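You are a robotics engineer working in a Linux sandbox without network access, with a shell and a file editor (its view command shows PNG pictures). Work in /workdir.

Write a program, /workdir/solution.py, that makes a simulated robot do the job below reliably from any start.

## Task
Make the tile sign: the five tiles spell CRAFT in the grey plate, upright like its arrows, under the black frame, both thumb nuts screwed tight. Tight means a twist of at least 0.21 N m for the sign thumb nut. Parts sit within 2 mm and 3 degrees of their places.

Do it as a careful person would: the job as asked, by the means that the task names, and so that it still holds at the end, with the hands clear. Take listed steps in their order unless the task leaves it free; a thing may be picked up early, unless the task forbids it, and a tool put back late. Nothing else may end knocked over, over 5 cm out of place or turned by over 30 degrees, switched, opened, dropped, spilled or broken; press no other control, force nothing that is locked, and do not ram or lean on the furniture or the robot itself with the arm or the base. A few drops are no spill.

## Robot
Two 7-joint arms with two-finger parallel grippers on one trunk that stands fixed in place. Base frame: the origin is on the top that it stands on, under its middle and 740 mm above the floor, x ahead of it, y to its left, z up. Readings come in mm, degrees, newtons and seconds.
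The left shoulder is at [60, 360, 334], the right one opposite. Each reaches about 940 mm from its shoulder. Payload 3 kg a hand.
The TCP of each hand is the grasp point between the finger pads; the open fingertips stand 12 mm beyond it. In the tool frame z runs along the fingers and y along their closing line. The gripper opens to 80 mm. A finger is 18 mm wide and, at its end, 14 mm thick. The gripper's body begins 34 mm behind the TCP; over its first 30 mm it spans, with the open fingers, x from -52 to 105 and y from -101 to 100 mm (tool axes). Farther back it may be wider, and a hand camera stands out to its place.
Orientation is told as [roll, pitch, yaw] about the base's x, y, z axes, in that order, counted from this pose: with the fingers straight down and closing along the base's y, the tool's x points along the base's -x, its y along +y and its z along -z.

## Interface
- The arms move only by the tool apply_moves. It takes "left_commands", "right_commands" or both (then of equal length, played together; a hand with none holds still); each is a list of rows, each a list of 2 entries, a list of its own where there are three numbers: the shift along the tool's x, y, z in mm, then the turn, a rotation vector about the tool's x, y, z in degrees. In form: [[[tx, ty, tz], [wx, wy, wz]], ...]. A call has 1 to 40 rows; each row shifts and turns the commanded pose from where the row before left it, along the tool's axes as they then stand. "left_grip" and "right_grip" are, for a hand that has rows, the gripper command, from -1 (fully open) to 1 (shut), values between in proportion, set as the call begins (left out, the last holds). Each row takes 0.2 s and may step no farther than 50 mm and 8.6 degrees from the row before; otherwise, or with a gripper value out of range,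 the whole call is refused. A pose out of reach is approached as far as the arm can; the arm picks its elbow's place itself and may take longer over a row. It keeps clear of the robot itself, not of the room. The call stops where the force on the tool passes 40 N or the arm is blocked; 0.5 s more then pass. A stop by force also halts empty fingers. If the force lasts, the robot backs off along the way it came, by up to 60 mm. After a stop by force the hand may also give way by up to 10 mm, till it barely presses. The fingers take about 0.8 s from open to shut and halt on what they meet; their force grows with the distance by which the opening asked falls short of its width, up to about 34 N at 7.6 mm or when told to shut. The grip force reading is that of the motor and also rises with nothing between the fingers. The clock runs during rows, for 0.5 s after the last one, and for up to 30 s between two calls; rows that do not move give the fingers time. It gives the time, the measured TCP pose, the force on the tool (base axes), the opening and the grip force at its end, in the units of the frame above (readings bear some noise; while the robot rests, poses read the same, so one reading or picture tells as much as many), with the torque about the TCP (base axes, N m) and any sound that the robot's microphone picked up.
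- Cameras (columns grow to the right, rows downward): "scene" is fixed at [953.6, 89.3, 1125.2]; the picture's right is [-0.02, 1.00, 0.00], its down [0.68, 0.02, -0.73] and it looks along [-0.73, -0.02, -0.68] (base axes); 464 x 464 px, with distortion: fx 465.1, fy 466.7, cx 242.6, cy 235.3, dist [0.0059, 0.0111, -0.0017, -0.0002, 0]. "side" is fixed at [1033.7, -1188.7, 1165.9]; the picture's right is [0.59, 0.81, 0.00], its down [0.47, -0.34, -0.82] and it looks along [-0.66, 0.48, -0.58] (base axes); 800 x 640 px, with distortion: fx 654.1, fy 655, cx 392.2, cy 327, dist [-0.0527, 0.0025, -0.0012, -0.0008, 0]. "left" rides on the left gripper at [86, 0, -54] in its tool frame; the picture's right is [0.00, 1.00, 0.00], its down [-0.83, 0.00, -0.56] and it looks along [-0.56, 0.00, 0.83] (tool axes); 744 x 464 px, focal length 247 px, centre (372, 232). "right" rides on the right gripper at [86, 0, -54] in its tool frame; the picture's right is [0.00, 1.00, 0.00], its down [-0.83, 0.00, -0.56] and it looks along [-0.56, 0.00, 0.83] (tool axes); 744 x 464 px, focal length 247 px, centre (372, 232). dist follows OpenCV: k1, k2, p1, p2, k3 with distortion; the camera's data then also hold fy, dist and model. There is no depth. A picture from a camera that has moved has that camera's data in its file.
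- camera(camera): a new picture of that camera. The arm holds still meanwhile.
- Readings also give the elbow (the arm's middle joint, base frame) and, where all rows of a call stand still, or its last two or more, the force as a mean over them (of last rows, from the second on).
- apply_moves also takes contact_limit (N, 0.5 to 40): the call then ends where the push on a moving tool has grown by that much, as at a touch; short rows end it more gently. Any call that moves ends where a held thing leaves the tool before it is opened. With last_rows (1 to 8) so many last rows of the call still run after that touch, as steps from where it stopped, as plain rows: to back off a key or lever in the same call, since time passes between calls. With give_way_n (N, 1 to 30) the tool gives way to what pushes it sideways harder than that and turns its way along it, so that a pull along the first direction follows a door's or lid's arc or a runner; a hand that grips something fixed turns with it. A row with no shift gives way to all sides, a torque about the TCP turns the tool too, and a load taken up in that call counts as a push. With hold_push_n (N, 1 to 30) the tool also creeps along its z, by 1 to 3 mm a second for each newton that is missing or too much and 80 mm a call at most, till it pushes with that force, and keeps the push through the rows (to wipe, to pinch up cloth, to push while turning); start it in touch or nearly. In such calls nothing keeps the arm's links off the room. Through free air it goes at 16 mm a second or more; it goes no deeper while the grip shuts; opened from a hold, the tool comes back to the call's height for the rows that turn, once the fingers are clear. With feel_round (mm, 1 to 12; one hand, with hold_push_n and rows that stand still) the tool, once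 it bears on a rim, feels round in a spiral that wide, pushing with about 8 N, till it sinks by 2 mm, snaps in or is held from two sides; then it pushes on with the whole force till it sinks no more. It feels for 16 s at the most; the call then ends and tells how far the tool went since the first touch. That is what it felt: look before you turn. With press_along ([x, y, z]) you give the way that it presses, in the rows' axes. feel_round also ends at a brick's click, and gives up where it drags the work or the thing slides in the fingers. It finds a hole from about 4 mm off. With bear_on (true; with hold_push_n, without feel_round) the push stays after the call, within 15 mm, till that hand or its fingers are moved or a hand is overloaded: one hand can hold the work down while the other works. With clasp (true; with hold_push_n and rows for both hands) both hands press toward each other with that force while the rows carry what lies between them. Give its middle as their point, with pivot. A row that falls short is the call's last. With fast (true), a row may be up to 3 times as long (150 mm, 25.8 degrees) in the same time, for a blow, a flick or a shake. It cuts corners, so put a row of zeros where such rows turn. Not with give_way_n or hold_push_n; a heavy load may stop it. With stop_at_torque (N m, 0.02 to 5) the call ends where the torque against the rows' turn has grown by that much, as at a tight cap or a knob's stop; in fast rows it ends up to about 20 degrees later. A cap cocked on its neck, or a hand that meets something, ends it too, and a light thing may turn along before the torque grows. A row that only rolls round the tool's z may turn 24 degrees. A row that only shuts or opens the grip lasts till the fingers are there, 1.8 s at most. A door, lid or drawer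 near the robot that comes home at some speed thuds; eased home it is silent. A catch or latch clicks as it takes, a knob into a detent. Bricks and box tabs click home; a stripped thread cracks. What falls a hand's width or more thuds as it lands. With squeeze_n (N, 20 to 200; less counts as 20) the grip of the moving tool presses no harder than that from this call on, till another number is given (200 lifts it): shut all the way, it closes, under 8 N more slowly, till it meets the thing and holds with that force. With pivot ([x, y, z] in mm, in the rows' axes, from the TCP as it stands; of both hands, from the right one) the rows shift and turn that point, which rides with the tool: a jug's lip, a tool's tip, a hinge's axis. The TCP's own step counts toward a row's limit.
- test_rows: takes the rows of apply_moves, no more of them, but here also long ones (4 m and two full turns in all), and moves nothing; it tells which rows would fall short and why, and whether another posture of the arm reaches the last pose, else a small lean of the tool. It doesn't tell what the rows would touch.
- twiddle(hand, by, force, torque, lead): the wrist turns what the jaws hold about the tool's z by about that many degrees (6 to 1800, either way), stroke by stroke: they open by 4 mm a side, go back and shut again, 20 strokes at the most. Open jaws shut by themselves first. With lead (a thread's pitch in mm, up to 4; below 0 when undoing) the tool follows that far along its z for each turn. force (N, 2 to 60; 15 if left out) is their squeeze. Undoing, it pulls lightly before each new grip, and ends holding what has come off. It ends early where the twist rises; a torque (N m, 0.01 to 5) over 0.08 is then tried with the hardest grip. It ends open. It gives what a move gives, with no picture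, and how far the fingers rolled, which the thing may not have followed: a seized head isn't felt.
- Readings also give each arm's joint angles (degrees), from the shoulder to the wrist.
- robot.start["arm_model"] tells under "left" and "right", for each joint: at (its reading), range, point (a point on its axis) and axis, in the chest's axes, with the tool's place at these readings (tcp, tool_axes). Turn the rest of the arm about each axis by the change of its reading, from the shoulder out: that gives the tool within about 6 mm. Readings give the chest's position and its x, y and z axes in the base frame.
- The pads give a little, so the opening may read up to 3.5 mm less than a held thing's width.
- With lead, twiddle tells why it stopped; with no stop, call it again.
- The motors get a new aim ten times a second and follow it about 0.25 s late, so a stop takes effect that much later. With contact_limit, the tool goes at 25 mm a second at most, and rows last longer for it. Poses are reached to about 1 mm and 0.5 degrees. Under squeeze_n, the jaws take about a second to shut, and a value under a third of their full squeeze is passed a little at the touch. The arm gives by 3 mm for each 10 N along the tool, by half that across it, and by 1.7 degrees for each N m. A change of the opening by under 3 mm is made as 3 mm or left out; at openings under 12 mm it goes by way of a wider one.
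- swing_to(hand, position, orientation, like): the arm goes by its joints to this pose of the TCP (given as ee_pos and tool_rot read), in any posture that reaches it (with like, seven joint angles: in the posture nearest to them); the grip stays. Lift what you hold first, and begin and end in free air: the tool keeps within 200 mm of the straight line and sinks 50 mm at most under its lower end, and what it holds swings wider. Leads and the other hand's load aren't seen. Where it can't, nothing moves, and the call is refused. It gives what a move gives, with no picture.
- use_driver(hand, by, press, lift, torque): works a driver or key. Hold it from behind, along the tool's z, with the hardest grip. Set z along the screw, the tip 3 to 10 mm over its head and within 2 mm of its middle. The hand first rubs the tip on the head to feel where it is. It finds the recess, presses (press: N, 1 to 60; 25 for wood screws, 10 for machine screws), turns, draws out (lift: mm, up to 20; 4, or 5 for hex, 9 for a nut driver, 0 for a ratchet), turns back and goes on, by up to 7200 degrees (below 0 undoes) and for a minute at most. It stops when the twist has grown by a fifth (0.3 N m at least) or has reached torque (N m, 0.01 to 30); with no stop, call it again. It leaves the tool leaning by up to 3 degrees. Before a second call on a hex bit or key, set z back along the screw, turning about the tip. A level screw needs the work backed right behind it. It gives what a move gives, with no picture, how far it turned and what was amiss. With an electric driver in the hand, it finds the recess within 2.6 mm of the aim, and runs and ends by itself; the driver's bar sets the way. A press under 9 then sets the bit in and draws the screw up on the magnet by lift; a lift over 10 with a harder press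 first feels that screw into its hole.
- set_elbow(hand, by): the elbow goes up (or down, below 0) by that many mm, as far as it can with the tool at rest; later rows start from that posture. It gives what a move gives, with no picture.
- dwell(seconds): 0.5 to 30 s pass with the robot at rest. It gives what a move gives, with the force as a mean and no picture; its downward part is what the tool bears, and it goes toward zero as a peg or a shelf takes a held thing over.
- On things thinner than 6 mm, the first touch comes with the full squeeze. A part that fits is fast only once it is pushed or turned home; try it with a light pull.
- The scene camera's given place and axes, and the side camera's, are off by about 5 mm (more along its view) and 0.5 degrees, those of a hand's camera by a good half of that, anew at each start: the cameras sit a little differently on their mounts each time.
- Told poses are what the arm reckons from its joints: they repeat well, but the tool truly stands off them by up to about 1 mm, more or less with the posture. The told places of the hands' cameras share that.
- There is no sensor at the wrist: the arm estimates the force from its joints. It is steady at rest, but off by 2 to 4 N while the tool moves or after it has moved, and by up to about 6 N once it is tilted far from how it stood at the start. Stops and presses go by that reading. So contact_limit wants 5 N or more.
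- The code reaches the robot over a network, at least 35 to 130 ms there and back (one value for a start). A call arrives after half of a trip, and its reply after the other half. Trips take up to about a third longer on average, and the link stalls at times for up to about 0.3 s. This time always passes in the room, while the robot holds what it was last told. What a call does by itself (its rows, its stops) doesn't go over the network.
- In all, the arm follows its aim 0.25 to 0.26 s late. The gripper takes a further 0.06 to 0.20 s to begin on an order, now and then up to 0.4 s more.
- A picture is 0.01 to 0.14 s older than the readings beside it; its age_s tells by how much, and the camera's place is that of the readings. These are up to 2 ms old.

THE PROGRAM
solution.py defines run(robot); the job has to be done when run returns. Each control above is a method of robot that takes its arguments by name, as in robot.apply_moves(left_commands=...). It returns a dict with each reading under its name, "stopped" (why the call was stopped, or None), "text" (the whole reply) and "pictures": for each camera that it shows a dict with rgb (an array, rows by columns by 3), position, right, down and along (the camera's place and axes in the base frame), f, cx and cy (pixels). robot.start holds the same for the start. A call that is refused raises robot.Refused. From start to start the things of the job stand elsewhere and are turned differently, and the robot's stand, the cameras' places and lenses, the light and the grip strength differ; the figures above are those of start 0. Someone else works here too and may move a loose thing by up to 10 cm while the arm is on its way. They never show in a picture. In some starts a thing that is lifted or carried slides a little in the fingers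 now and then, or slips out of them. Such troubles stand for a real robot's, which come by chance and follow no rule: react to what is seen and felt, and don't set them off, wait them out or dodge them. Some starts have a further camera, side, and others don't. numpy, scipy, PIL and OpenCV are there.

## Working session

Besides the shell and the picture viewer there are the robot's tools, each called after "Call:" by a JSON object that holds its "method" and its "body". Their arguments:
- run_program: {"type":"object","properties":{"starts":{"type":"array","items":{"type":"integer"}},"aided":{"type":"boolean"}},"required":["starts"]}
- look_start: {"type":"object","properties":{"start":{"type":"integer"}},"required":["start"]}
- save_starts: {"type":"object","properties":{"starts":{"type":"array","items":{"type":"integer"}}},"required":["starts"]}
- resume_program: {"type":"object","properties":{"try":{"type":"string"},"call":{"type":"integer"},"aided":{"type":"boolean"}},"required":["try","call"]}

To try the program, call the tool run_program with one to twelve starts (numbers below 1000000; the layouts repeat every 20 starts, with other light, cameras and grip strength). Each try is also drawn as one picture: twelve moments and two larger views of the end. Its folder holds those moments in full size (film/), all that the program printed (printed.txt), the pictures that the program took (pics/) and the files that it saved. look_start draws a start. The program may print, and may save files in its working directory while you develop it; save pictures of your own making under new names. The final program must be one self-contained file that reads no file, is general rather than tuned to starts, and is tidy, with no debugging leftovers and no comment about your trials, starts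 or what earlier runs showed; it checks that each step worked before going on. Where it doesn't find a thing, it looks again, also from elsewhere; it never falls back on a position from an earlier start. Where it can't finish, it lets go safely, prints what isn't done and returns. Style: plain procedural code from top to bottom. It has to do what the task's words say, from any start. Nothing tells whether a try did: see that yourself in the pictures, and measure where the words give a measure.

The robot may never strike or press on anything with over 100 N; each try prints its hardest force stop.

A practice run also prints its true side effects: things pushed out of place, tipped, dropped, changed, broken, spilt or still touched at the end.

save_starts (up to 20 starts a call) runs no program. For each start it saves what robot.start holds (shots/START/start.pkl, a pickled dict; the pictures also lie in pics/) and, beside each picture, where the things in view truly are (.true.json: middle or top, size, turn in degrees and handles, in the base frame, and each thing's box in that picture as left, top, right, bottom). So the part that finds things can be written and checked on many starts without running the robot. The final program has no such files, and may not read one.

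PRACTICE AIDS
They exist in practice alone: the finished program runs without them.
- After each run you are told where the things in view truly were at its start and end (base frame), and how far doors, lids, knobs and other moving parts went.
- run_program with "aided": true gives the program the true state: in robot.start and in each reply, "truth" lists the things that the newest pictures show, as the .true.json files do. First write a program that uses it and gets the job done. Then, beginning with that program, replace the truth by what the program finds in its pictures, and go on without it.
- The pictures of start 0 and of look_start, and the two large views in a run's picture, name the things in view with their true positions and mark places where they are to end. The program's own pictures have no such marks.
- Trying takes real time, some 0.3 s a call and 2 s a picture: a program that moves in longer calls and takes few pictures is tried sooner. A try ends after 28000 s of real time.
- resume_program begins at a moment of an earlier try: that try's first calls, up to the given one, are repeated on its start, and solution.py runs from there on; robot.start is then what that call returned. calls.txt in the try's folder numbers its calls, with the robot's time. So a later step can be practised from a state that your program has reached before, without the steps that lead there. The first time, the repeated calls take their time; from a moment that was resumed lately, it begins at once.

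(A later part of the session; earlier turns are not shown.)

```bash
cd /workdir && ./seg 033_start14 '>bring  frame' '>bring  first' 210 | grep -v 'apply.*G[0-9]* *$' | sed 's/q \[[^]]*\]//' | head -50; ./seg 033_start13 '>set_nut' '>tighten' 210 | sed 's/q \[[^]]*\]//' | head -40; ./seg 035_start38 '>bring  first' '>set_nut' 200 | grep -v 'apply.*G[0-9]* *$' | sed 's/q \[[^]]*\]//' | head -50
```

```text
>bring  frame  
 >pick_up  frame
  choose_grasp  frame = (left T[0.0 33.2 2.0|180.0 t0.0] True) 
  #164 227s l swing T[430.6 -59.6 134.5|-17.2 t0.2] w31.2  F [-0.3, -0.9, 0.5] G0  
  spot  frame v165 [430.94 -59.54  28.58] 25 = P[432.7 -56.7 25.7|72.8 t0.0] 
  #166 230s l swing T[400.9 -47.1 134.9|-107.2 t0.1] w31.2  F [0.3, 0.2, 1.3] G0  
  #172 235s l apply T[400.5 -46.6 28.0|-107.1 t0.1] w18.0  F [0.1, 0.2, 2.9] G38 [] 
 pick_up  = (left True) 
 >lay_frame  left
  #176 243s r swing T[288.6 -305.7 134.6|83.9 t0.1] w80.1  F [1.9, -0.6, 0.3] G0  
  see_plate  v179 = True P[253.1 -84.4 11.0|-96.6 t0.0]
  see_frame_in_hand  left = True T[-2.2 31.5 2.3|-179.9 t0.4]P[251.3 -82.4 63.2|83.1 t0.4][([254.0, -85.0, 19.0], -97.0, 0), ([253.0, -84.0, 61.0], -97.0, 0)]
  see_frame_in_hand  left = False T[-2.2 31.5 2.3|-179.9 t0.4]P[252.7 -84.3 52.3|83.4 t0.1][([254.0, -85.0, 19.0], -97.0, 0), ([254.0, -86.0, 50.0], -97.0, 0)]
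 lay_frame  = False 
 >set_down  left
  sink  left 25.02 = 2.98 
 set_down  = None 
 >pick_up  frame
   #193 262s l swing T[429.9 390.0 540.0|0.2 t0.4] w30.0  F [0.2, -0.9, 0.9] G0  
  choose_grasp  frame = (right T[0.0 -33.2 2.0|-0.0 t0.0] True) 
  #197 270s r swing T[432.9 -57.6 134.7|163.0 t0.1] w31.2  F [1.0, -0.8, 0.2] G0  
  spot  frame v198 [433.04 -57.33  25.84] 25 = P[434.2 -60.2 25.9|72.9 t0.0] 
  #199 273s r swing T[465.7 -69.8 134.5|72.8 t0.0] w31.2  F [-0.9, -0.4, 1.0] G0  
  #205 278s r apply T[466.0 -70.0 28.0|72.9 t0.0] w18.0  F [-0.2, -1.1, 2.8] G38 [] 
 pick_up  = (right True) 
 >lay_frame  right
  #209 284s l swing T[291.7 115.2 134.5|-96.5 t0.1] w79.5  F [-0.4, -0.3, 0.2] G0  
  see_plate  v212 = True P[254.2 -84.5 10.9|-96.3 t0.0]
  see_frame_in_hand  right = True T[0.3 -33.4 2.3|-0.2 t0.1]P[253.7 -85.7 63.1|84.0 t0.2][([254.0, -85.0, 19.0], -97.0, 0), ([254.0, -85.0, 60.0], -96.0, 0)]
  see_frame_in_hand  right = True T[-0.0 -33.3 2.4|-0.2 t0.0]P[254.4 -84.1 51.5|83.7 t0.3][([254.0, -85.0, 19.0], -97.0, 0), ([254.0, -84.0, 49.0], -96.0, 0)]
   #221 294s r apply T[287.5 -88.5 45.9|83.5 t0.1] w18.0  F [-0.4, -0.5, -1.3] G38  ST 3 (right hand): 
  sink  right 41.31 = 4.59 
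  see_plate  v227 = True P[254.2 -84.4 10.9|-96.3 t0.0]
  see_frame_in_hand  right = True T[0.2 -33.9 2.7|-0.2 t0.2]P[253.7 -85.0 63.0|83.8 t0.1][([254.0, -85.0, 19.0], -97.0, 0), ([254.0, -84.0, 61.0], -96.0, 1)]
  see_frame_in_hand  right = True T[-0.6 -33.3 2.7|-0.3 t0.1]P[254.8 -84.1 51.0|84.0 t0.2][([254.0, -85.0, 19.0], -97.0, 0), ([255.0, -84.0, 49.0], -96.0, 0)]
  sink  right 41.53 = -0.23 
  see_frame_in_hand  right = True T[-1.3 -33.3 2.5|-0.3 t0.2]P[254.6 -83.9 38.9|83.7 t0.1][([254.0, -85.0, 19.0], -97.0, 0), ([254.0, -85.0, 36.0], -96.0, 0)]
  sink  right 33.50 8 = -0.40 
 lay_frame  = True 
  #242 315s l swing T[429.7 389.8 539.6|0.3 t0.2] w79.5  F [-1.1, 0.0, 0.1] G0  
  #244 319s r swing T[254.0 -84.6 135.0|173.8 t0.2] w30.0  F [1.1, -2.2, 1.1] G0  
  spot  frame v245 [253.97 -83.88  30.65] 25 = P[253.8 -85.0 26.9|83.5 t0.0] 
 check_frame  right frame = True 
bring  = True 
>bring  first nut  
 >set_nut  left
   #229 284s l apply T[399.5 271.8 78.1|-30.4 t0.2] w29.3  F [-1.1, 1.0, -3.5] G34  
   see_in_hand  left v230 = True T[1.2 -0.9 2.3|-30.0 t0.1]
   see_plate  v230 = True P[398.8 113.5 10.9|90.0 t0.0]
  sight_load  left T[399.4 272.5 78.0|-30.6 t0.0] = True 
   #231 285s l apply T[400.2 273.0 63.5|-28.8 t0.3] w29.3  F [0.5, -0.3, 1.0] G34  
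   #232 286s l apply T[400.2 272.8 59.9|-30.2 t0.0] w29.3  F [1.2, 0.2, 0.6] G34  
   #233 288s l apply T[400.8 273.0 55.3|-30.2 t0.1] w29.0  F [-0.8, 0.9, -0.9] G34  ST 5 (left hand): 
  sink  left 47.26 9 = 8.04 
   #234 289s l apply T[399.2 273.3 62.7|-29.2 t0.0] w29.0  F [0.5, -0.4, -2.1] G34  
   #235 290s l apply T[399.2 273.3 59.8|-30.2 t0.0] w29.0  F [0.0, -0.7, -0.6] G34  
   #236 291s l apply T[399.1 273.1 50.4|-30.2 t0.0] w29.0  F [0.9, 0.0, 1.9] G34  ST 5 (left hand): 
  sink  left 47.26 9 = 3.14 
  #237 292s l apply T[399.0 273.1 50.3|-30.2 t0.0] w41.2  F [1.0, -0.1, 1.4] G0  
  #238 293s l apply T[399.0 273.4 80.9|-30.2 t0.0] w41.2  F [0.5, -0.3, -0.6] G0  
 set_nut  = True 
   #239 294s l apply T[398.6 273.5 135.2|-30.2 t0.0] w41.2  F [0.8, -0.5, 0.1] G0  
   #240 297s l swing T[429.8 389.6 540.6|-0.0 t0.2] w41.2  F [1.3, 0.1, -1.6] G0  
   #241 300s r swing T[397.9 274.0 135.3|107.1 t0.1] w29.9  F [1.1, -1.4, -1.3] G0  
   #243 301s r apply T[398.1 274.2 78.0|107.0 t0.2] w29.9  F [0.2, -0.1, -1.4] G0  
   #244 303s r apply T[398.2 274.1 77.9|31.4 t0.2] w40.9  F [-0.2, -0.5, 0.7] G0  
   #246 306s r apply T[398.1 274.1 77.9|-177.5 t0.3] w40.9  F [0.4, 0.8, -0.1] G0  
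  see_on_stud  right first nut = False 
  spot  first nut v248 [397.89 274.02  48.08] 25 = P[399.8 273.0 48.6|0.0 t0.0] 
 check_nut  left first nut = False 
 >pick_up  first nut
   #249 308s r apply T[397.9 274.2 134.8|-178.1 t0.2] w40.9  F [-1.4, -1.1, -1.4] G0  
   #250 311s r swing T[429.3 -390.3 539.6|0.1 t0.2] w40.9  F [-0.6, 1.6, -2.2] G0  
  choose_grasp  first nut = (left T[0.0 0.0 3.0|-60.0 t0.0] True) 
  #252 312s l apply T[429.6 389.8 540.2|-0.1 t0.2] w41.2  F [1.3, -0.1, -1.2] G0  
  #253 314s l swing T[400.0 272.9 135.2|-59.9 t0.3] w41.2  F [0.5, 0.9, 0.9] G0  
  #255 316s l apply T[399.8 272.8 81.8|-59.9 t0.3] w41.2  F [0.0, 0.3, 1.6] G0  
  spot  first nut v256 [399.76 272.97  48.59] 25 = P[398.3 274.1 48.3|-0.0 t0.0] 
  #258 318s l apply T[398.1 274.5 81.9|-59.9 t0.3] w41.2  F [2.1, -0.2, 0.8] G0  
  #260 319s l apply T[398.8 274.3 65.6|-59.9 t0.3] w41.2  F [0.6, -0.5, 1.0] G0  
  #261 320s l apply T[398.6 274.3 51.6|-59.9 t0.2] w41.2  F [0.0, 0.6, 2.6] G0  
  #262 321s l apply T[398.6 274.3 51.6|-59.9 t0.2] w29.0  F [-0.3, 0.4, 2.7] G34 [(40.0, 85.0)] 
 pick_up  = (left True) 
 >set_nut  left
   #264 324s l apply T[399.4 273.8 78.4|-30.1 t0.1] w29.0  F [-0.1, -0.5, -0.6] G34  
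>bring  first nut  
 >pick_up  first nut
   #199 259s r swing T[430.0 -390.2 539.7|-0.1 t0.1] w30.1  F [-0.4, 1.1, 1.4] G0  
  choose_grasp  first nut = (left T[4.8 -6.1 2.2|-51.7 t40.1] False) 
 pick_up  = None 
 >pick_up  first nut
  choose_grasp  first nut = (left T[4.8 -6.1 2.2|-51.7 t40.1] False) 
 pick_up  = None 
 >pick_up  first nut
  choose_grasp  first nut = (right T[4.1 -7.0 1.9|-59.7 t42.2] False) 
  #206 266s r swing T[335.8 270.0 134.4|-68.8 t17.4] w42.2  F [-1.9, -0.8, 1.5] G0  
  #207 test right hand would fall short: row 2, 3 (row 2: the arm would meet the other arm; short by 7.0 mm and 0.0 degrees; another posture of the arm reaches the last pose)
 pick_up  = None 
 >pick_up  first nut
  choose_grasp  first nut = (right T[3.7 -6.4 2.4|120.3 t38.2] False) 
  #210 test right hand would fall short: row 4, 5 (row 4: the arm would meet the robot's body; short by 3.0 mm and 14.0 degrees; another posture of the arm reaches the last pose)
  #211 275s r swing T[331.1 258.9 135.0|-90.0 t0.1] w42.2  F [1.1, -0.4, 1.3] G0  
  spot  first nut v212 [235.87 330.26  21.3 ] 25 = P[234.2 331.8 19.0|-4.6 t49.0] 
  #213 279s r swing T[330.4 280.4 134.8|113.2 t17.3] w42.2  F [-1.1, 1.2, -0.5] G0  
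  #216 test right hand would fall short: row 1 (row 1: the arm would meet the robot's body; short by 38.0 mm and 0.0 degrees; no clear posture reaches the last pose from here; it doe
 pick_up  = None 
 >pick_up  first nut
  choose_grasp  first nut = (right T[4.9 -6.1 2.1|128.7 t40.4] False) 
  #220 288s r swing T[329.6 260.9 134.5|-45.0 t0.0] w42.2  F [-0.6, 1.3, 1.6] G0  
  spot  first nut v221 [234.19 331.82  18.98] 25 = None 
  spot  first nut v221 [234.19 331.82  18.98] 140 = None 
  spot  first nut v224 [234.19 331.82  18.98] 25 = P[233.4 332.1 16.2|-4.1 t46.6] 
  #225 294s r swing T[334.6 278.5 134.5|117.4 t18.4] w42.2  F [-0.6, 0.6, 0.1] G0  
  #231 300s r apply T[237.2 329.6 23.2|117.3 t18.3] w28.8  F [-2.7, 0.9, 2.0] G30 [] 
 pick_up  = (right False) 
 >set_down  right
   #235 307s r apply T[488.3 190.4 21.5|117.2 t7.9] w28.8  F [-1.4, 0.7, 3.4] G31  ST 7 (right hand): 
  sink  right 18.42 = 3.08 
 set_down  = None 
 spot  first nut v238 [485.84 195.21  15.07] 25 = P[488.7 186.6 14.5|-0.0 t0.0] 
 >pick_up  first nut
   #240 313s r swing T[429.6 -389.8 540.3|-0.3 t0.2] w40.6  F [0.2, 0.0, 2.9] G0  
  choose_grasp  first nut = (left T[0.0 0.0 3.0|-60.0 t0.0] True) 
  #243 316s l swing T[488.9 186.8 134.4|-60.0 t0.2] w41.9  F [1.7, 0.3, 2.7] G0  
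  spot  first nut v246 [488.71 186.6   14.48] 25 = P[488.9 186.6 14.8|0.0 t0.0] 
  #252 323s l apply T[488.4 186.8 17.5|-60.0 t0.2] w28.5  F [1.1, 0.8, 1.1] G31 [] 
 pick_up  = (left True) 
 >set_nut  left
```

```bash
cd /workdir && wc -l p0.py p1.py p2.py p3.py p4.py && cat mk.sh && cat p0.py p1.py
```

```text
   45 p0.py
  295 p1.py
  265 p2.py
  177 p3.py
  630 p4.py
 1412 total
#!/bin/bash
cd /workdir; cat p0.py p1.py p2.py p3.py p4.py > core.py
if [ "$1" = final ]; then cp core.py solution.py; else cat core.py $1 dbg.py > solution.py; fi
python3 -c "import ast;ast.parse(open('/workdir/solution.py').read())"
"""Makes the tile sign: five letter tiles into the plate, the frame over them, two thumb nuts tight.

Things are found by matching their edges in the pictures of the hand cameras. Lengths are in mm, angles in
degrees, and a pose is a 4 x 4 matrix in the base frame. A part's origin is the middle of its top face.
"""
import itertools

import cv2
import numpy as np
from scipy.spatial.transform import Rotation

# ---------------------------------------------------------------- the parts

WORD = "CRAFT"
PITCH = 58.0
PLATE_TOP = 11.0
TILE_HALF, TILE_THICK = 26.7, 10.0
FRAME_THICK, RAIL_MIDDLE, RAIL_WIDTH, WINDOW = 6.0, 33.2, 18.2, (140.1, 24.15)
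STUD_AT, STUD_TOP = 160.0, 39.0
NUT_RADIUS, NUT_DISC, NUT_HEIGHT = 14.35, 9.9, 15.0
NUTS = ("first nut", "second nut")
HUES = {"C": 0, "R": 52, "A": 125, "F": 203, "T": 273}
ARROW = [(0, 16.7), (-11.8, 1.6), (-4.25, 1.6), (-4.25, -17), (4.25, -17), (4.25, 1.6), (11.8, 1.6)]
LETTERS = {
    "C": [(-6.4, 16.4), (-9.9, 14.2), (-12.0, 12.4), (-14.8, 6.9), (-15.3, 4.4), (-15.4, -2.4), (-14.7, -6.2),
          (-13.4, -9.6), (-11.9, -11.7), (-9.1, -14.3), (-4.1, -16.3), (0.6, -16.6), (5.2, -16.5),
          (10.9, -15.2), (12.1, -14.0), (12.7, -12.4), (12.7, -9.6), (11.4, -5.6), (10.2, -4.6), (9.0, -4.6),
          (2.7, -6.4), (1.1, -6.4), (-0.1, -5.8), (-1.7, -2.8), (-1.9, 2.5), (-0.9, 5.9), (1.1, 7.5),
          (3.4, 7.5), (9.2, 6.2), (11.1, 6.7), (12.0, 8.6), (12.9, 11.9), (12.5, 15.4), (9.8, 17.3),
          (5.2, 18.1), (-0.8, 18.0)],
    "R": [(-15.0, 15.3), (-15.3, 13.4), (-15.1, -14.3), (-13.9, -15.0), (-12.0, -15.3), (-3.4, -14.5),
          (-2.8, -13.3), (-2.9, -5.6), (-2.5, -5.2), (-2.0, -6.0), (0.4, -13.7), (1.1, -14.8), (6.9, -15.3),
          (10.9, -14.8), (13.4, -13.9), (13.9, -12.8), (13.6, -11.1), (9.3, -3.2), (9.3, -2.8), (11.9, 0.6),
          (12.6, 2.6), (13.0, 5.5), (12.8, 10.3), (10.8, 13.8), (6.5, 16.0), (1.0, 16.5), (-11.9, 16.3)],
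    "A": [(5.0, 15.7), (-3.4, 15.8), (-6.9, 15.2), (-8.7, 14.4), (-16.7, -12.1), (-15.9, -13.2), (-14.1, -13.8),
          (-11.1, -14.4), (-4.7, -14.0), (-3.7, -13.1), (-3.4, -10.3), (-2.1, -9.7), (0.4, -9.8), (1.0, -12.9),
          (2.4, -13.9), (10.5, -14.5), (12.6, -13.8), (13.9, -13.0), (13.3, -10.1), (6.0, 14.4)],
    "F": [(11.1, 17.9), (-9.6, 17.9), (-12.3, 17.4), (-13.4, 15.9), (-13.3, -12.7), (-13.1, -16.3),
          (-10.4, -16.8), (-5.9, -16.7), (0.3, -15.8), (0.3, -5.7), (8.5, -5.8), (9.4, -5.1), (10.3, -2.0),
          (10.3, 2.1), (9.8, 4.0), (8.3, 4.3), (0.8, 3.9), (0.2, 4.3), (0.2, 7.0), (0.8, 7.2), (10.5, 6.7),
          (11.1, 7.5), (11.6, 11.1), (11.5, 16.4)],
    "T": [(-14.1, 17.3), (-14.9, 16.5), (-15.6, 13.8), (-15.8, 8.5), (-15.1, 5.6), (-13.9, 4.9), (-8.6, 5.0),
          (-8.0, 4.5), (-8.0, -15.0), (-7.0, -15.8), (0.7, -15.8), (4.6, -15.1), (5.2, -14.5), (5.1, 4.6),
          (5.7, 5.1), (10.6, 5.1), (11.9, 5.9), (13.0, 11.5), (12.5, 16.7), (11.6, 17.2)],
}


# ---------------------------------------------------------------- poses

def turn(axis, degrees):
    return Rotation.from_euler(axis, degrees, degrees=True).as_matrix()


def pose_of(position=(0, 0, 0), axes=np.eye(3)):
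    pose = np.eye(4)
    pose[:3, :3], pose[:3, 3] = axes, position
    return pose


def shifted(pose, by):
    return pose_of(pose[:3, 3] + by, pose[:3, :3])


def at_height(pose, z):
    return shifted(pose, (0, 0, z - pose[2, 3]))


def carry(pose, points):
    return np.asarray(points, float) @ pose[:3, :3].T + pose[:3, 3]


def yaw_of(pose):
    return np.degrees(np.arctan2(pose[1, 0] - pose[0, 1], pose[0, 0] + pose[1, 1]))


def tilt_of(pose):
    return np.degrees(np.arccos(np.clip(pose[2, 2], -1, 1)))


def levelled(pose):
    return pose_of(pose[:3, 3], turn("z", yaw_of(pose)))


def angle_between(a, b):
    return np.degrees(Rotation.from_matrix(a[:3, :3].T @ b[:3, :3]).magnitude())


def apart(a, b):
    """Distance between two poses as seen from above."""
    return np.linalg.norm(a[:2, 3] - b[:2, 3])


# ---------------------------------------------------------------- edge models

def outline(corners, spacing, z=0.0, wall=0.0, bright=0, plain=False):
    """Samples of a polygon that has its material on the left. A row holds the point, the tangent, the height
    of the wall under the edge, whether the material is the brighter side (1), the darker (-1) or either, and
    whether wall and top look alike."""
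    corners = np.array(corners, float)
    sides = np.roll(corners, -1, 0) - corners
    lengths = np.linalg.norm(sides, axis=1)
    ends = np.cumsum(lengths)
    count = int(round(ends[-1] / spacing))
    along = (np.arange(count) + 0.5) * ends[-1] / count
    side = np.searchsorted(ends, along)
    tangents = sides[side] / lengths[side, None]
    points = corners[side] + tangents * (along - ends[side] + lengths[side])[:, None]
    ones = np.ones((count, 1))
    return np.hstack([points, z * ones, tangents, 0 * ones, wall * ones, bright * ones, plain * ones])


def rectangle(half_x, half_y):
    return np.array([(-half_x, -half_y), (half_x, -half_y), (half_x, half_y), (-half_x, half_y)])


def circle(radius, x=0.0):
    angles = np.linspace(0, 2 * np.pi, 48, endpoint=False)
    return np.column_stack([x + radius * np.cos(angles), radius * np.sin(angles)])


def block(half_x, half_y, height):
    return np.array([(x, y, z) for x, y in rectangle(half_x, half_y) for z in (0, -height)])


def pocket(letter):
    """Where a tile belongs, in the plate's frame."""
    return pose_of(((WORD.index(letter) - 2) * PITCH, 0, TILE_THICK))


def letter_edges(letter):
    return outline(LETTERS[letter], 1.5, bright=1)


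def plate_models(done):
    """Two ways to tell the plate with the parts that are in place, since glare may spoil either."""
    spacing = 2.0 if "frame" in done else 4.0
    marks = np.vstack([outline(LETTERS[letter] + pocket(letter)[:2, 3], spacing, TILE_THICK, bright=1) if letter in done
                       else outline(ARROW + pocket(letter)[:2, 3], 2.5, bright=-1) for letter in WORD])
    if "frame" in done:
        return marks, frame_edges(TILE_THICK + FRAME_THICK)
    skyline, rim = outline(rectangle(175.7, 42.2), 5.0, -0.7, wall=0.1), outline(rectangle(175.7, 42.2), 3.0, -0.7)
    return np.vstack([skyline, marks]), np.vstack([rim, marks])


def frame_edges(z=0.0):
    return np.vstack([outline(rectangle(175.8, 42.3), 4.0, z, wall=5.6, plain=True),
                      outline(rectangle(*WINDOW)[::-1], 4.0, z, wall=5.6, plain=True)])


def frame_edges_end_on():
    """Seen from an end, the window's long walls may look dark or mirror the plate, so their middles stand for them."""
    edges = frame_edges()
    long_walls = np.abs(np.abs(edges[:, 1]) - WINDOW[1]) < 0.01
    edges[long_walls, 2], edges[long_walls, 6] = -FRAME_THICK / 2, 0
    return np.vstack([edges] + [outline(circle(3.4, end * STUD_AT)[::-1], 0.8, bright=1) for end in (-1, 1)])


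def nut_edges():
    return np.vstack([outline(circle(NUT_RADIUS), 2.0, wall=NUT_DISC), outline(circle(3.2)[::-1], 1.2, bright=1)])


# ---------------------------------------------------------------- pictures

def make_view(picture, tool, opening, mount):
    """A picture with its camera, corrected by mount (shift and turn in the camera's axes)."""
    left, _, right = np.linalg.svd(np.array([picture["right"], picture["down"], picture["along"]], float))
    view = {"image": cv2.GaussianBlur(np.asarray(picture["rgb"], np.float32), (0, 0), 0.6),
            "told": (np.array(picture["position"], float), left @ right), "mount": np.array(mount, float),
            "f": picture["f"], "centre": np.array([picture["cx"], picture["cy"]]) - 0.5, "tool": tool}
    view["free"] = np.zeros(view["image"].shape[:2], np.uint8)
    view["free"][4:-46, 4:-4] = 1
    margin = 1.0 if np.any(mount) else 5.0
    for side in (-1, 1):
        finger = [(x, side * (opening / 2 + y), z) for x in (-10 - margin, 10 + margin)
                  for y, z in ((-1 - margin, 12 + margin), (17 + margin, 12 + margin), (-1 - margin, -34), (34, -34))]
        view = hiding(view, carry(tool, finger))
    return view


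def camera_of(view, mount=None):
    mount = view["mount"] if mount is None else mount
    position, axes = view["told"]
    return position + mount[:3] @ axes, Rotation.from_rotvec(mount[3:], degrees=True).as_matrix() @ axes


def project(view, points, mount=None):
    position, axes = camera_of(view, mount)
    local = (points - position) @ axes.T
    return view["centre"] + view["f"] * local[..., :2] / np.maximum(local[..., 2:], 1.0)


def hiding(view, corners):
    """The view without the part of the picture that a convex body covers."""
    free = view["free"].copy()
    hull = cv2.convexHull(np.round(np.clip(project(view, corners), -5000, 5000)).astype(np.int32))
    cv2.fillConvexPoly(free, hull, 0)
    return dict(view, free=free)


def sample(image, pixels, how=cv2.INTER_LINEAR):
    pixels = np.clip(pixels, -1000, 2000).astype(np.float32)
    return cv2.remap(image, pixels[..., 0], pixels[..., 1], how)


def from_above(view, centre, radius, cell):
    """The level plane through centre as seen from above: its points, their colours and which of them are in view."""
    steps = np.arange(-round(radius / cell), round(radius / cell) + 1) * cell
    points = np.stack(np.broadcast_arrays(centre[0] + steps[None], centre[1] + steps[:, None], centre[2]), -1)
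    pixels = project(view, points)
    return points, sample(view["image"], pixels), sample(view["free"], pixels, cv2.INTER_NEAREST)


def peaks(score, spacing, count):
    """Row and column of the highest local maxima."""
    tops = np.argwhere((score >= cv2.dilate(score, np.ones((spacing, spacing), np.uint8))) & (score > 0))
    return [tuple(top) for top in tops[np.argsort(-score[tuple(tops.T)])[:count]]]


def sightings(view, edges, turns, centre, radius, cell, count):
    """Rough poses at which the picture's edges run like the model's, the likeliest first."""
    half = int((np.linalg.norm(edges[:, :2], axis=1) + edges[:, 6]).max() / cell) + 4
    points, colours, free = from_above(view, centre, (round(radius / cell) + half) * cell, cell / 2)
    colours = np.log(colours + 25)
    gx, gy = (cv2.Sobel(colours, cv2.CV_32F, *order, scale=0.25 / cell) for order in ((1, 0), (0, 1)))
    field = np.dstack([(gx * gx - gy * gy).sum(2), 2 * (gx * gy).sum(2)])
    field *= (cv2.erode(free, np.ones((3, 3), np.uint8)) / ((gx * gx + gy * gy).sum(2) + 0.006))[..., None]
    field = np.ascontiguousarray(cv2.GaussianBlur(field, (0, 0), 1.5)[::2, ::2])
    points = points[::2, ::2][half:-half, half:-half]
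    eye = camera_of(view)[0] - np.asarray(centre)
    scores = []
    for axes in turns:
        facing = np.cross(edges[:, 3:6], (0, 0, 1)) @ (eye @ axes) > 0
        skyline = edges[:, :3] - np.outer(facing * edges[:, 6], (0, 0, 1))
        ends = np.stack([skyline, skyline + edges[:, 3:6]]) @ axes.T
        ends = eye[:2] + (ends[..., :2] - eye[:2]) * eye[2] / (eye[2] - ends[..., 2:])
        angles = 2 * np.arctan2(*(ends[1] - ends[0]).T[::-1])
        cells = np.clip(np.round(ends[0] / cell).astype(int) + half, 0, 2 * half)
        template = np.zeros((2 * half + 1, 2 * half + 1, 2), np.float32)
        np.add.at(template, (cells[:, 1], cells[:, 0]), -np.column_stack([np.cos(angles), np.sin(angles)]))
        scores.append(cv2.matchTemplate(field, template, cv2.TM_CCORR))
    scores = np.array(scores)
    return [pose_of(points[top], turns[np.argmax(scores[(slice(None),) + top])])
            for top in peaks(scores.max(0), 7, count)]


def find_edges(view, edges, pose, reach):
    """Looks for each visible edge sample within reach pixels of where the pose puts it. Of a wall that faces the
    camera, the foot is sure to show, and the top may. Samples lost in glare don't count. Each row is given the
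    contrast found there, since blur moves an edge toward its darker side."""
    points, tangents = carry(pose, edges[:, :3]), edges[:, 3:6] @ pose[:3, :3].T
    outward = np.cross(tangents, pose[:3, 2])
    pixels = project(view, points)
    run = project(view, points + tangents) - pixels
    run /= np.linalg.norm(run, axis=1, keepdims=True) + 1e-9
    normals = run[:, ::-1] * (-1, 1)
    feet = edges.copy()
    feet[:, 2] -= edges[:, 6]
    foot_pixels = project(view, carry(pose, feet[:, :3]))
    facing = (edges[:, 6] > 0) & (((camera_of(view)[0] - points) * outward).sum(1) > 0)
    tall = facing & (np.abs(((foot_pixels - pixels) * normals).sum(1)) > 3.5)
    footed = tall | facing & (edges[:, 8] > 0)
    rows = np.vstack([edges[~facing], feet[footed], edges[tall]])
    pixels = np.vstack([pixels[~facing], foot_pixels[footed], pixels[tall]])
    normals = np.vstack([normals[~facing], normals[footed], normals[tall]])
    sure = np.arange(len(rows)) < len(rows) - tall.sum()
    shown = sample(view["free"], pixels[None], cv2.INTER_NEAREST)[0] > 0
    rows, pixels, normals, sure = rows[shown], pixels[shown], normals[shown], sure[shown]
    if not len(rows):
        return rows, pixels, normals, sure, sure, np.zeros(0)
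    steps = np.arange(-reach - 1, reach + 1.1, 0.5)
    profile = sum(sample(view["image"], (pixels + aside * normals[:, ::-1] * (-1, 1))[:, None]
                         + steps[:, None] * normals[:, None], cv2.INTER_CUBIC) for aside in (-1, 0, 1)) / 3
    change = profile[:, :-2] - profile[:, 2:]
    strength = np.where(rows[:, 7:8] == 0, np.linalg.norm(change, axis=2) / 1.73, rows[:, 7:8] * change.mean(2))
    steps = steps[2:-2]
    crest = (strength[:, 1:-1] >= strength[:, :-2]) & (strength[:, 1:-1] >= strength[:, 2:])
    best = np.argmax(crest * strength[:, 1:-1] / (1 + 0.5 * (steps / reach) ** 2), 1)
    index = np.arange(len(rows))
    before, top, after = (strength[index, best + k] for k in (0, 1, 2))
    offsets = steps[best] + 0.25 * np.clip((before - after) / (before - 2 * top + after - 1e-6), -2, 2)
    found = crest[index, best] & (top > 2.0 + 0.03 * profile.mean((1, 2)))
    grey = profile.mean(2)
    washed_out = grey.min(1) > 190
    inner, outer = (grey[index, np.clip(best + 2 + k, 0, grey.shape[1] - 1)] for k in (-3, 3))
    rows[:, 7] = np.tanh(1.5 * np.log((np.maximum(inner, 0) + 10) / (np.maximum(outer, 0) + 10)))
    return rows, pixels + offsets[:, None] * normals, normals, found & ~washed_out, sure & ~washed_out, offsets


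def fit(edges, pose, views, slack, reaches=(5, 3, 2, 1.5, 1.5), mount_slack=(0,) * 6, axes=np.eye(3)):
    """Fits a pose, and with mount_slack also the camera's mount, to the edges in the views.
    slack: how far the pose may be off along and about the axes. Returns the pose, the mount, and the share and
    the number of the visible samples that lie on an edge, both for the worse of the model's two directions."""
    spread = np.concatenate([slack, mount_slack, [0.4]])
    loose = np.flatnonzero(spread)
    values = np.zeros(13)

    def moved(x):
        spin = Rotation.from_rotvec(axes @ x[3:6], degrees=True).as_matrix()
        return pose_of(pose[:3, 3] + axes @ x[:3], spin @ pose[:3, :3])

    def seen_with(x):
        return [dict(view, mount=view["mount"] + x[6:12]) for view in views]

    def misses(x):
        now = moved(x)
        return np.concatenate([(((project(view, carry(now, rows[:, :3])) - hits) * normals).sum(1)
                                + x[12] * rows[:, 7])[found]
                               for view, (rows, hits, normals, found, _, _) in zip(seen_with(x), matches)])

    for reach in reaches:
        matches = [find_edges(view, edges, moved(values), reach) for view in seen_with(values)]
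        miss = misses(values)
        if len(miss) < 12:
            return pose, views[0]["mount"], 0.0, 0.0
        slopes = np.column_stack([misses(values + 0.01 * np.eye(13)[k]) - miss for k in loose]) / 0.01
        step = np.zeros(len(loose))
        for scale in (1.0, 0.5, 0.3, 0.25):
            weights = 1 / (1 + ((miss + slopes @ step) / (scale * reach)) ** 2) ** 2 / (0.4 * reach) ** 2
            step = -np.linalg.solve((slopes.T * weights) @ slopes + np.diag(spread[loose] ** -2.0),
                                    slopes.T @ (weights * miss) + values[loose] / spread[loose] ** 2)
        values[loose] += step
    on_edge, lengthwise = [], []
    for view in seen_with(values):
        rows, _, _, found, sure, offsets = find_edges(view, edges, moved(values), 3)
        on_edge.append((found & (np.abs(offsets - values[12] * rows[:, 7]) < 0.8))[sure])
        lengthwise.append((np.abs(rows[:, 3]) > 0.707)[sure])
    on_edge, lengthwise = np.concatenate(on_edge), np.concatenate(lengthwise)
    groups = [on_edge[lengthwise], on_edge[~lengthwise]]
    share = min([group.mean() for group in groups if len(group) > 5], default=0.0)
    return moved(values), views[0]["mount"] + values[6:12], share, min(group.sum() for group in groups)


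def brass_spots(view, centre, radius, count):
    """Places whose colour stands out as brass does."""
    points, colours, free = from_above(view, centre, radius + 40, 2.0)
    red, green, blue = np.moveaxis(np.log(colours + 12), 2, 0)
    brass = np.clip(np.minimum(2 * green - red - blue, 6 * (red - green) + 0.6), 0, 0.9) * free
    around = cv2.morphologyEx(cv2.GaussianBlur(brass, (0, 0), 1.5), cv2.MORPH_TOPHAT, np.ones((21, 21), np.uint8))
    score = cv2.GaussianBlur(around, (0, 0), 4) - cv2.GaussianBlur(around, (0, 0), 12) - 0.03
    return [points[20:-20, 20:-20][top] for top in peaks(score[20:-20, 20:-20], 15, count)]
```

```bash
cd /workdir && cat p2.py
```

```text
# ---------------------------------------------------------------- the arms

HANDS = ("left", "right")
SIDE = {"left": 1, "right": -1}
SHOULDER = {"left": np.array([60.0, 360.0, 334.0]), "right": np.array([60.0, -360.0, 334.0])}
MIRROR = {"left": np.array([-1, 1, -1, 1, -1, 1, -1]), "right": np.ones(7)}
JOINT_LOW = np.array([-164.0, -99.0, -164.0, 6.0, -164.0, -33.0, -209.0])
JOINT_HIGH = np.array([164.0, 99.0, 164.0, 174.0, 164.0, 179.0, 119.0])
UPPER_ARM, FOREARM, WRIST = np.array([82.5, 0, 316.0]), np.array([-82.5, 0, 384.0]), np.array([-88.0, 0, 207.0])
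DOWN = np.diag([-1.0, 1.0, -1.0])
STILL = [[0.0, 0.0, 0.0], [0.0, 0.0, 0.0]]
FINGERTIP, CAMERA = 12.0, (86.0, 0.0, -54.0)
CARRY_HEIGHT, SWING_HEIGHT = 66.0, 135.0


def pointing_down(position, yaw):
    return pose_of(position, turn("z", yaw) @ DOWN)


def heading(tool):
    """The yaw of a tool that points down."""
    return np.degrees(np.arctan2(-tool[0, 1], tool[1, 1]))


def from_shoulder(hand, pose):
    return np.linalg.norm(pose[:2, 3] - SHOULDER[hand][:2])


def tool_at(hand, joints):
    joints = joints * MIRROR[hand]
    arm = turn("ZYZ", joints[:3])
    forearm = arm @ turn("y", joints[3])
    wrist = forearm @ turn("ZY", joints[4:6])
    return pose_of(SHOULDER[hand] + arm @ UPPER_ARM + forearm @ FOREARM + wrist @ WRIST, wrist @ turn("z", joints[6]))


def folded(joints):
    """Whether the wrist is doubled back, as it has to be close to the arm's own foot."""
    return abs(joints[4]) > 90


def lifted(tool, z=CARRY_HEIGHT):
    return at_height(tool, max(tool[2, 3], z))


def easiest_posture(hand, tool):
    """Solves the arm for each angle of its last joint. Returns how awkward the best posture is, and its angles."""
    mirror = MIRROR[hand]
    last = np.arange(JOINT_LOW[6] + 8, JOINT_HIGH[6] - 8, 1.5) * mirror[6]
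    wrist = tool[:3, :3] @ turn("z", -last)
    span = (tool[:3, 3] - SHOULDER[hand]) @ wrist - WRIST
    upper, fore = np.linalg.norm(UPPER_ARM), np.linalg.norm(FOREARM)
    bend = ((span ** 2).sum(1) - upper ** 2 - fore ** 2) / (2 * upper * fore)
    fourth = np.degrees(np.arccos(np.clip(bend, -1, 1)) + np.arccos(UPPER_ARM @ FOREARM / upper / fore))
    reach = turn("y", -fourth) @ UPPER_ARM + FOREARM
    slant = reach[:, 2] / np.hypot(span[:, 0], span[:, 2])
    best = (np.inf, None)
    for branch in (1, -1):
        sixth = np.degrees(np.arctan2(-span[:, 0], span[:, 2]) + branch * np.arccos(np.clip(slant, -1, 1)))
        across = np.einsum("nij,nj->ni", turn("y", sixth), span)
        fifth = np.degrees(np.arctan2(0, reach[:, 0]) - np.arctan2(across[:, 1], across[:, 0]))
        arm = wrist @ turn("y", -sixth) @ turn("z", -fifth) @ turn("y", -fourth)
        for flip in (1, -1):
            joints = np.column_stack([np.degrees(np.arctan2(flip * arm[:, 1, 2], flip * arm[:, 0, 2])),
                                      np.degrees(flip * np.arccos(np.clip(arm[:, 2, 2], -1, 1))),
                                      np.degrees(np.arctan2(flip * arm[:, 2, 1], -flip * arm[:, 2, 0])),
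                                      fourth, (fifth + 180) % 360 - 180, (sixth + 180) % 360 - 180, last]) * mirror
            margin = np.minimum(joints - JOINT_LOW, JOINT_HIGH - joints) - (0, 0, 0, 2.5, 0, 0, 6)
            cost = ((3 / np.maximum(margin, 0.1)).sum(1) + np.abs(joints[:, 4]) / 60
                    + (np.abs(joints[:, 0]) + np.abs(joints[:, 2])) / 120 + (326 - (arm @ UPPER_ARM)[:, 2]) / 200
                    + np.maximum(62 - fourth, 0) / 6)
            sideways = np.abs(np.abs(joints[:, 4]) - 85) < 32
            cost[(np.abs(bend) > 1) | (np.abs(slant) > 1) | (margin.min(1) < 1.5) | (fourth < 46) | sideways] = np.inf
            if cost.min() < best[0]:
                best = (cost.min(), joints[np.argmin(cost)])
    return best


def effort(hand, tool):
    """How awkward it is to work at this pose; infinite where the arm cannot."""
    if from_shoulder(hand, tool @ pose_of((0, 0, -100))) < 212:
        return np.inf
    rim = carry(tool, [(105, 0, -50), (-52, 0, -50)] + [(x, y, -50) for x, y in rectangle(26, 100)])
    room = min(np.linalg.norm(rim[:, :2] - SHOULDER[side][:2], axis=1).min() for side in HANDS)
    return max(easiest_posture(hand, tool)[0], easiest_posture(hand, lifted(tool))[0]) + np.clip(112 - room, 0, 30)


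def act(job, control, **arguments):
    reply = getattr(job["robot"], control)(**arguments)
    if "left_ee_pos" in reply:
        job["now"] = reply
    return reply


def tool_pose(job, hand):
    return pose_of(job["now"][hand + "_ee_pos"], turn("xyz", job["now"][hand + "_tool_rot"]) @ DOWN)


def opening(job, hand):
    return job["now"][hand + "_gripper_width"]


def posture(job, hand):
    return np.array(job["now"][hand + "_joint angles"])


def rows_along(start, path, step=40.0, twist=8.0):
    rows = []
    for goal in path:
        shift = goal[:3, 3] - start[:3, 3]
        spin = Rotation.from_matrix(start[:3, :3].T @ goal[:3, :3]).as_rotvec(degrees=True)
        count = int(np.ceil(max(np.linalg.norm(shift) / step, np.linalg.norm(spin) / twist, 1e-6)))
        for k in range(count):
            axes = start[:3, :3] @ Rotation.from_rotvec(spin * k / count, degrees=True).as_matrix()
            rows.append([(shift @ axes / count).tolist(), (spin / count).tolist()])
        start = goal
    return rows


def follow(job, hand, path, step=40.0, **options):
    """Moves the tool straight through these poses. Returns why it was stopped, or None."""
    start = job["aim"][hand]
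    rows = rows_along(start, path, step)
    job["parked"].discard(hand)
    job["aim"][hand] = path[-1]
    for first in range(0, len(rows), 40):
        stopped = act(job, "apply_moves", **{hand + "_commands": rows[first:first + 40]}, **options)["stopped"]
        tool = tool_pose(job, hand)
        if stopped:
            upright = len(path) == 1 and apart(start, path[0]) < 3 and apart(tool, path[0]) < 3
            job["aim"][hand] = at_height(path[0], tool[2, 3]) if upright else tool
            return stopped
    if np.linalg.norm(tool[:3, 3] - path[-1][:3, 3]) > 6 or angle_between(tool, path[-1]) > 4:
        job["aim"][hand] = tool
        return "fell short"
    return None


def within_reach(job, hand, path):
    rows = rows_along(job["aim"][hand], path, 50.0, 20.0)
    return "fall short" not in act(job, "test_rows", **{hand + "_commands": rows[:40]})["text"]


def some_posture_reaches(job, hand, goal):
    rows = rows_along(job["aim"][hand], [goal], 2000.0, 200.0)
    return "no clear posture" not in act(job, "test_rows", **{hand + "_commands": rows})["text"]


def set_fingers(job, hand, width, **options):
    grip = float(np.clip(1 - width / 40, -1, 1))
    act(job, "apply_moves", **{hand + "_commands": [STILL], hand + "_grip": grip}, **options)


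def clear_above(hand, tool, joints):
    """The nearest pose from which the arm can swing in a posture of this kind: high enough and off both feet."""
    outward, off_other = (np.append(tool[:2, 3] - SHOULDER[side][:2], 0) / from_shoulder(side, tool)
                          for side in (hand, other(hand)))
    tool = lifted(tool, SWING_HEIGHT)
    while from_shoulder(other(hand), tool) < 280:
        tool = shifted(tool, 10 * off_other - 5 * outward)
    for pose in (shifted(tool, distance * outward) for distance in range(0, 170, 10)):
        there = easiest_posture(hand, pose)[1]
        if there is not None and folded(there) == folded(joints) and there[3] < 168 and there[5] > -28:
            return pose
    return tool


def go_by_joints(job, hand, goal, joints, halvings=3):
    """Swings to a pose in about this posture. A way that the robot refuses is taken in halves."""
    try:
        return not act(job, "swing_to", hand=hand, position=goal[:3, 3].tolist(), like=joints.tolist(), orientation=(
            Rotation.from_matrix(goal[:3, :3] @ DOWN).as_euler("xyz", degrees=True).tolist()))["stopped"]
    except job["robot"].Refused:
        middle = (posture(job, hand) + joints) / 2
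        return (halvings > 0 and go_by_joints(job, hand, lifted(tool_at(hand, middle), SWING_HEIGHT), middle, halvings - 1)
                and go_by_joints(job, hand, goal, joints, halvings - 1))


def swing(job, hand, goal):
    """Rises, and goes by the joints to a pose in free air. Tells whether it arrived."""
    start, joints = job["aim"][hand], easiest_posture(hand, goal)[1]
    if joints is None:
        return False
    if start[2, 3] < SWING_HEIGHT - 5:
        follow(job, hand, [lifted(start), clear_above(hand, start, posture(job, hand))])
        if tool_pose(job, hand)[2, 3] < SWING_HEIGHT - 35:
            return False
    job["parked"].discard(hand)
    arrived = go_by_joints(job, hand, goal, joints) and np.linalg.norm(tool_pose(job, hand)[:3, 3] - goal[:3, 3]) < 6
    job["aim"][hand] = goal if arrived else tool_pose(job, hand)
    return arrived


def park(job, hand):
    """Holds an arm high over its own side, where the other one can pass under it."""
    if hand not in job["parked"] and swing(job, hand, pointing_down((430, 390 * SIDE[hand], 540), 0)):
        job["parked"].add(hand)


def other(hand):
    return HANDS[hand == "left"]


def low_path(job, hand, goal):
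    """The straight way to the goal just over the work, turning the way that the last joint allows."""
    start = job["aim"][hand]
    bearing = [np.degrees(np.arctan2(*(pose[1::-1, 3] - SHOULDER[hand][1::-1]))) for pose in (start, goal)]
    spins = (heading(goal) - heading(start) + 180) % 360 - 180 + np.array([-360, 0, 360])
    last_joint = posture(job, hand)[6] + SIDE[hand] * (spins - bearing[1] + bearing[0])
    spin = spins[np.argmin(np.abs(last_joint - (JOINT_LOW[6] + JOINT_HIGH[6]) / 2))]
    first, last = lifted(start), lifted(goal)
    between = [pose_of(first[:3, 3] + part * (last[:3, 3] - first[:3, 3]), turn("z", part * spin) @ first[:3, :3])
               for part in (0, 1 / 3, 2 / 3)]
    return between + [last, goal]


def travel(job, hand, goal):
    """Brings the tool to a pose over the work. A load is carried low where the arm's posture allows."""
    start, load, joints = job["aim"][hand], job["held"][hand], easiest_posture(hand, lifted(goal))[1]
    if joints is None:
        return False
    path = low_path(job, hand, goal)
    near = np.linalg.norm(goal[:3, 3] - start[:3, 3]) < 130 and angle_between(start, goal) < 60
    roomy = min(from_shoulder(hand, pose) for pose in path) > 295
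    alike = folded(joints) == folded(posture(job, hand))
    if (load == "frame" or alike and (near or load and roomy)) and within_reach(job, hand, path):
        return follow(job, hand, path, 30.0) is None
    above, path = clear_above(hand, goal, joints), [lifted(goal), goal]
    if load == "frame" or not swing(job, hand, above):
        return False
    return np.allclose(above, goal) or within_reach(job, hand, path) and follow(job, hand, path) is None


def viewpoints(hand, tool):
    """This pose, then others for when glare hides a thing or it is out of view: turned, and higher up."""
    yield tool
    turned = [pose_of(tool[:3, 3], turn("z", spin) @ tool[:3, :3]) for spin in (50, -50)]
    for pose in sorted(turned, key=lambda pose: effort(hand, pose)):
        if effort(hand, pose) < 10:
            yield pose
            break
    yield clear_above(hand, lifted(tool, 210), np.zeros(7))


def line_up(job, hand, goal, spin_leeway=0.5):
    """Brings the tool closely to a pose. Its joints stick near their aim, so it comes in afresh each time,
    aiming off by what it missed."""
    aim = goal
    for _ in range(5):
        follow(job, hand, [pose_of(aim[:3, 3] + (0, 0, 4), turn("z", 1.5) @ aim[:3, :3])], 15.0)
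        follow(job, hand, [aim], 2.0)
        tool = tool_pose(job, hand)
        spin = (heading(goal) - heading(tool) + 180) % 360 - 180
        if apart(tool, goal) < 0.5 and abs(spin) < spin_leeway:
            break
        aim = pose_of(aim[:3, 3] + np.clip(goal[:3, 3] - tool[:3, 3], -1, 1) * (0.5, 0.5, 0),
                      turn("z", 0.7 * np.clip(spin, -0.5, 0.5)) @ aim[:3, :3])


def sink(job, hand, z, force=6):
    """Lowers the tool to this height or until it touches. Returns how far it stayed above."""
    follow(job, hand, [at_height(job["aim"][hand], z)], 3.0, contact_limit=force)
    return tool_pose(job, hand)[2, 3] - z
```

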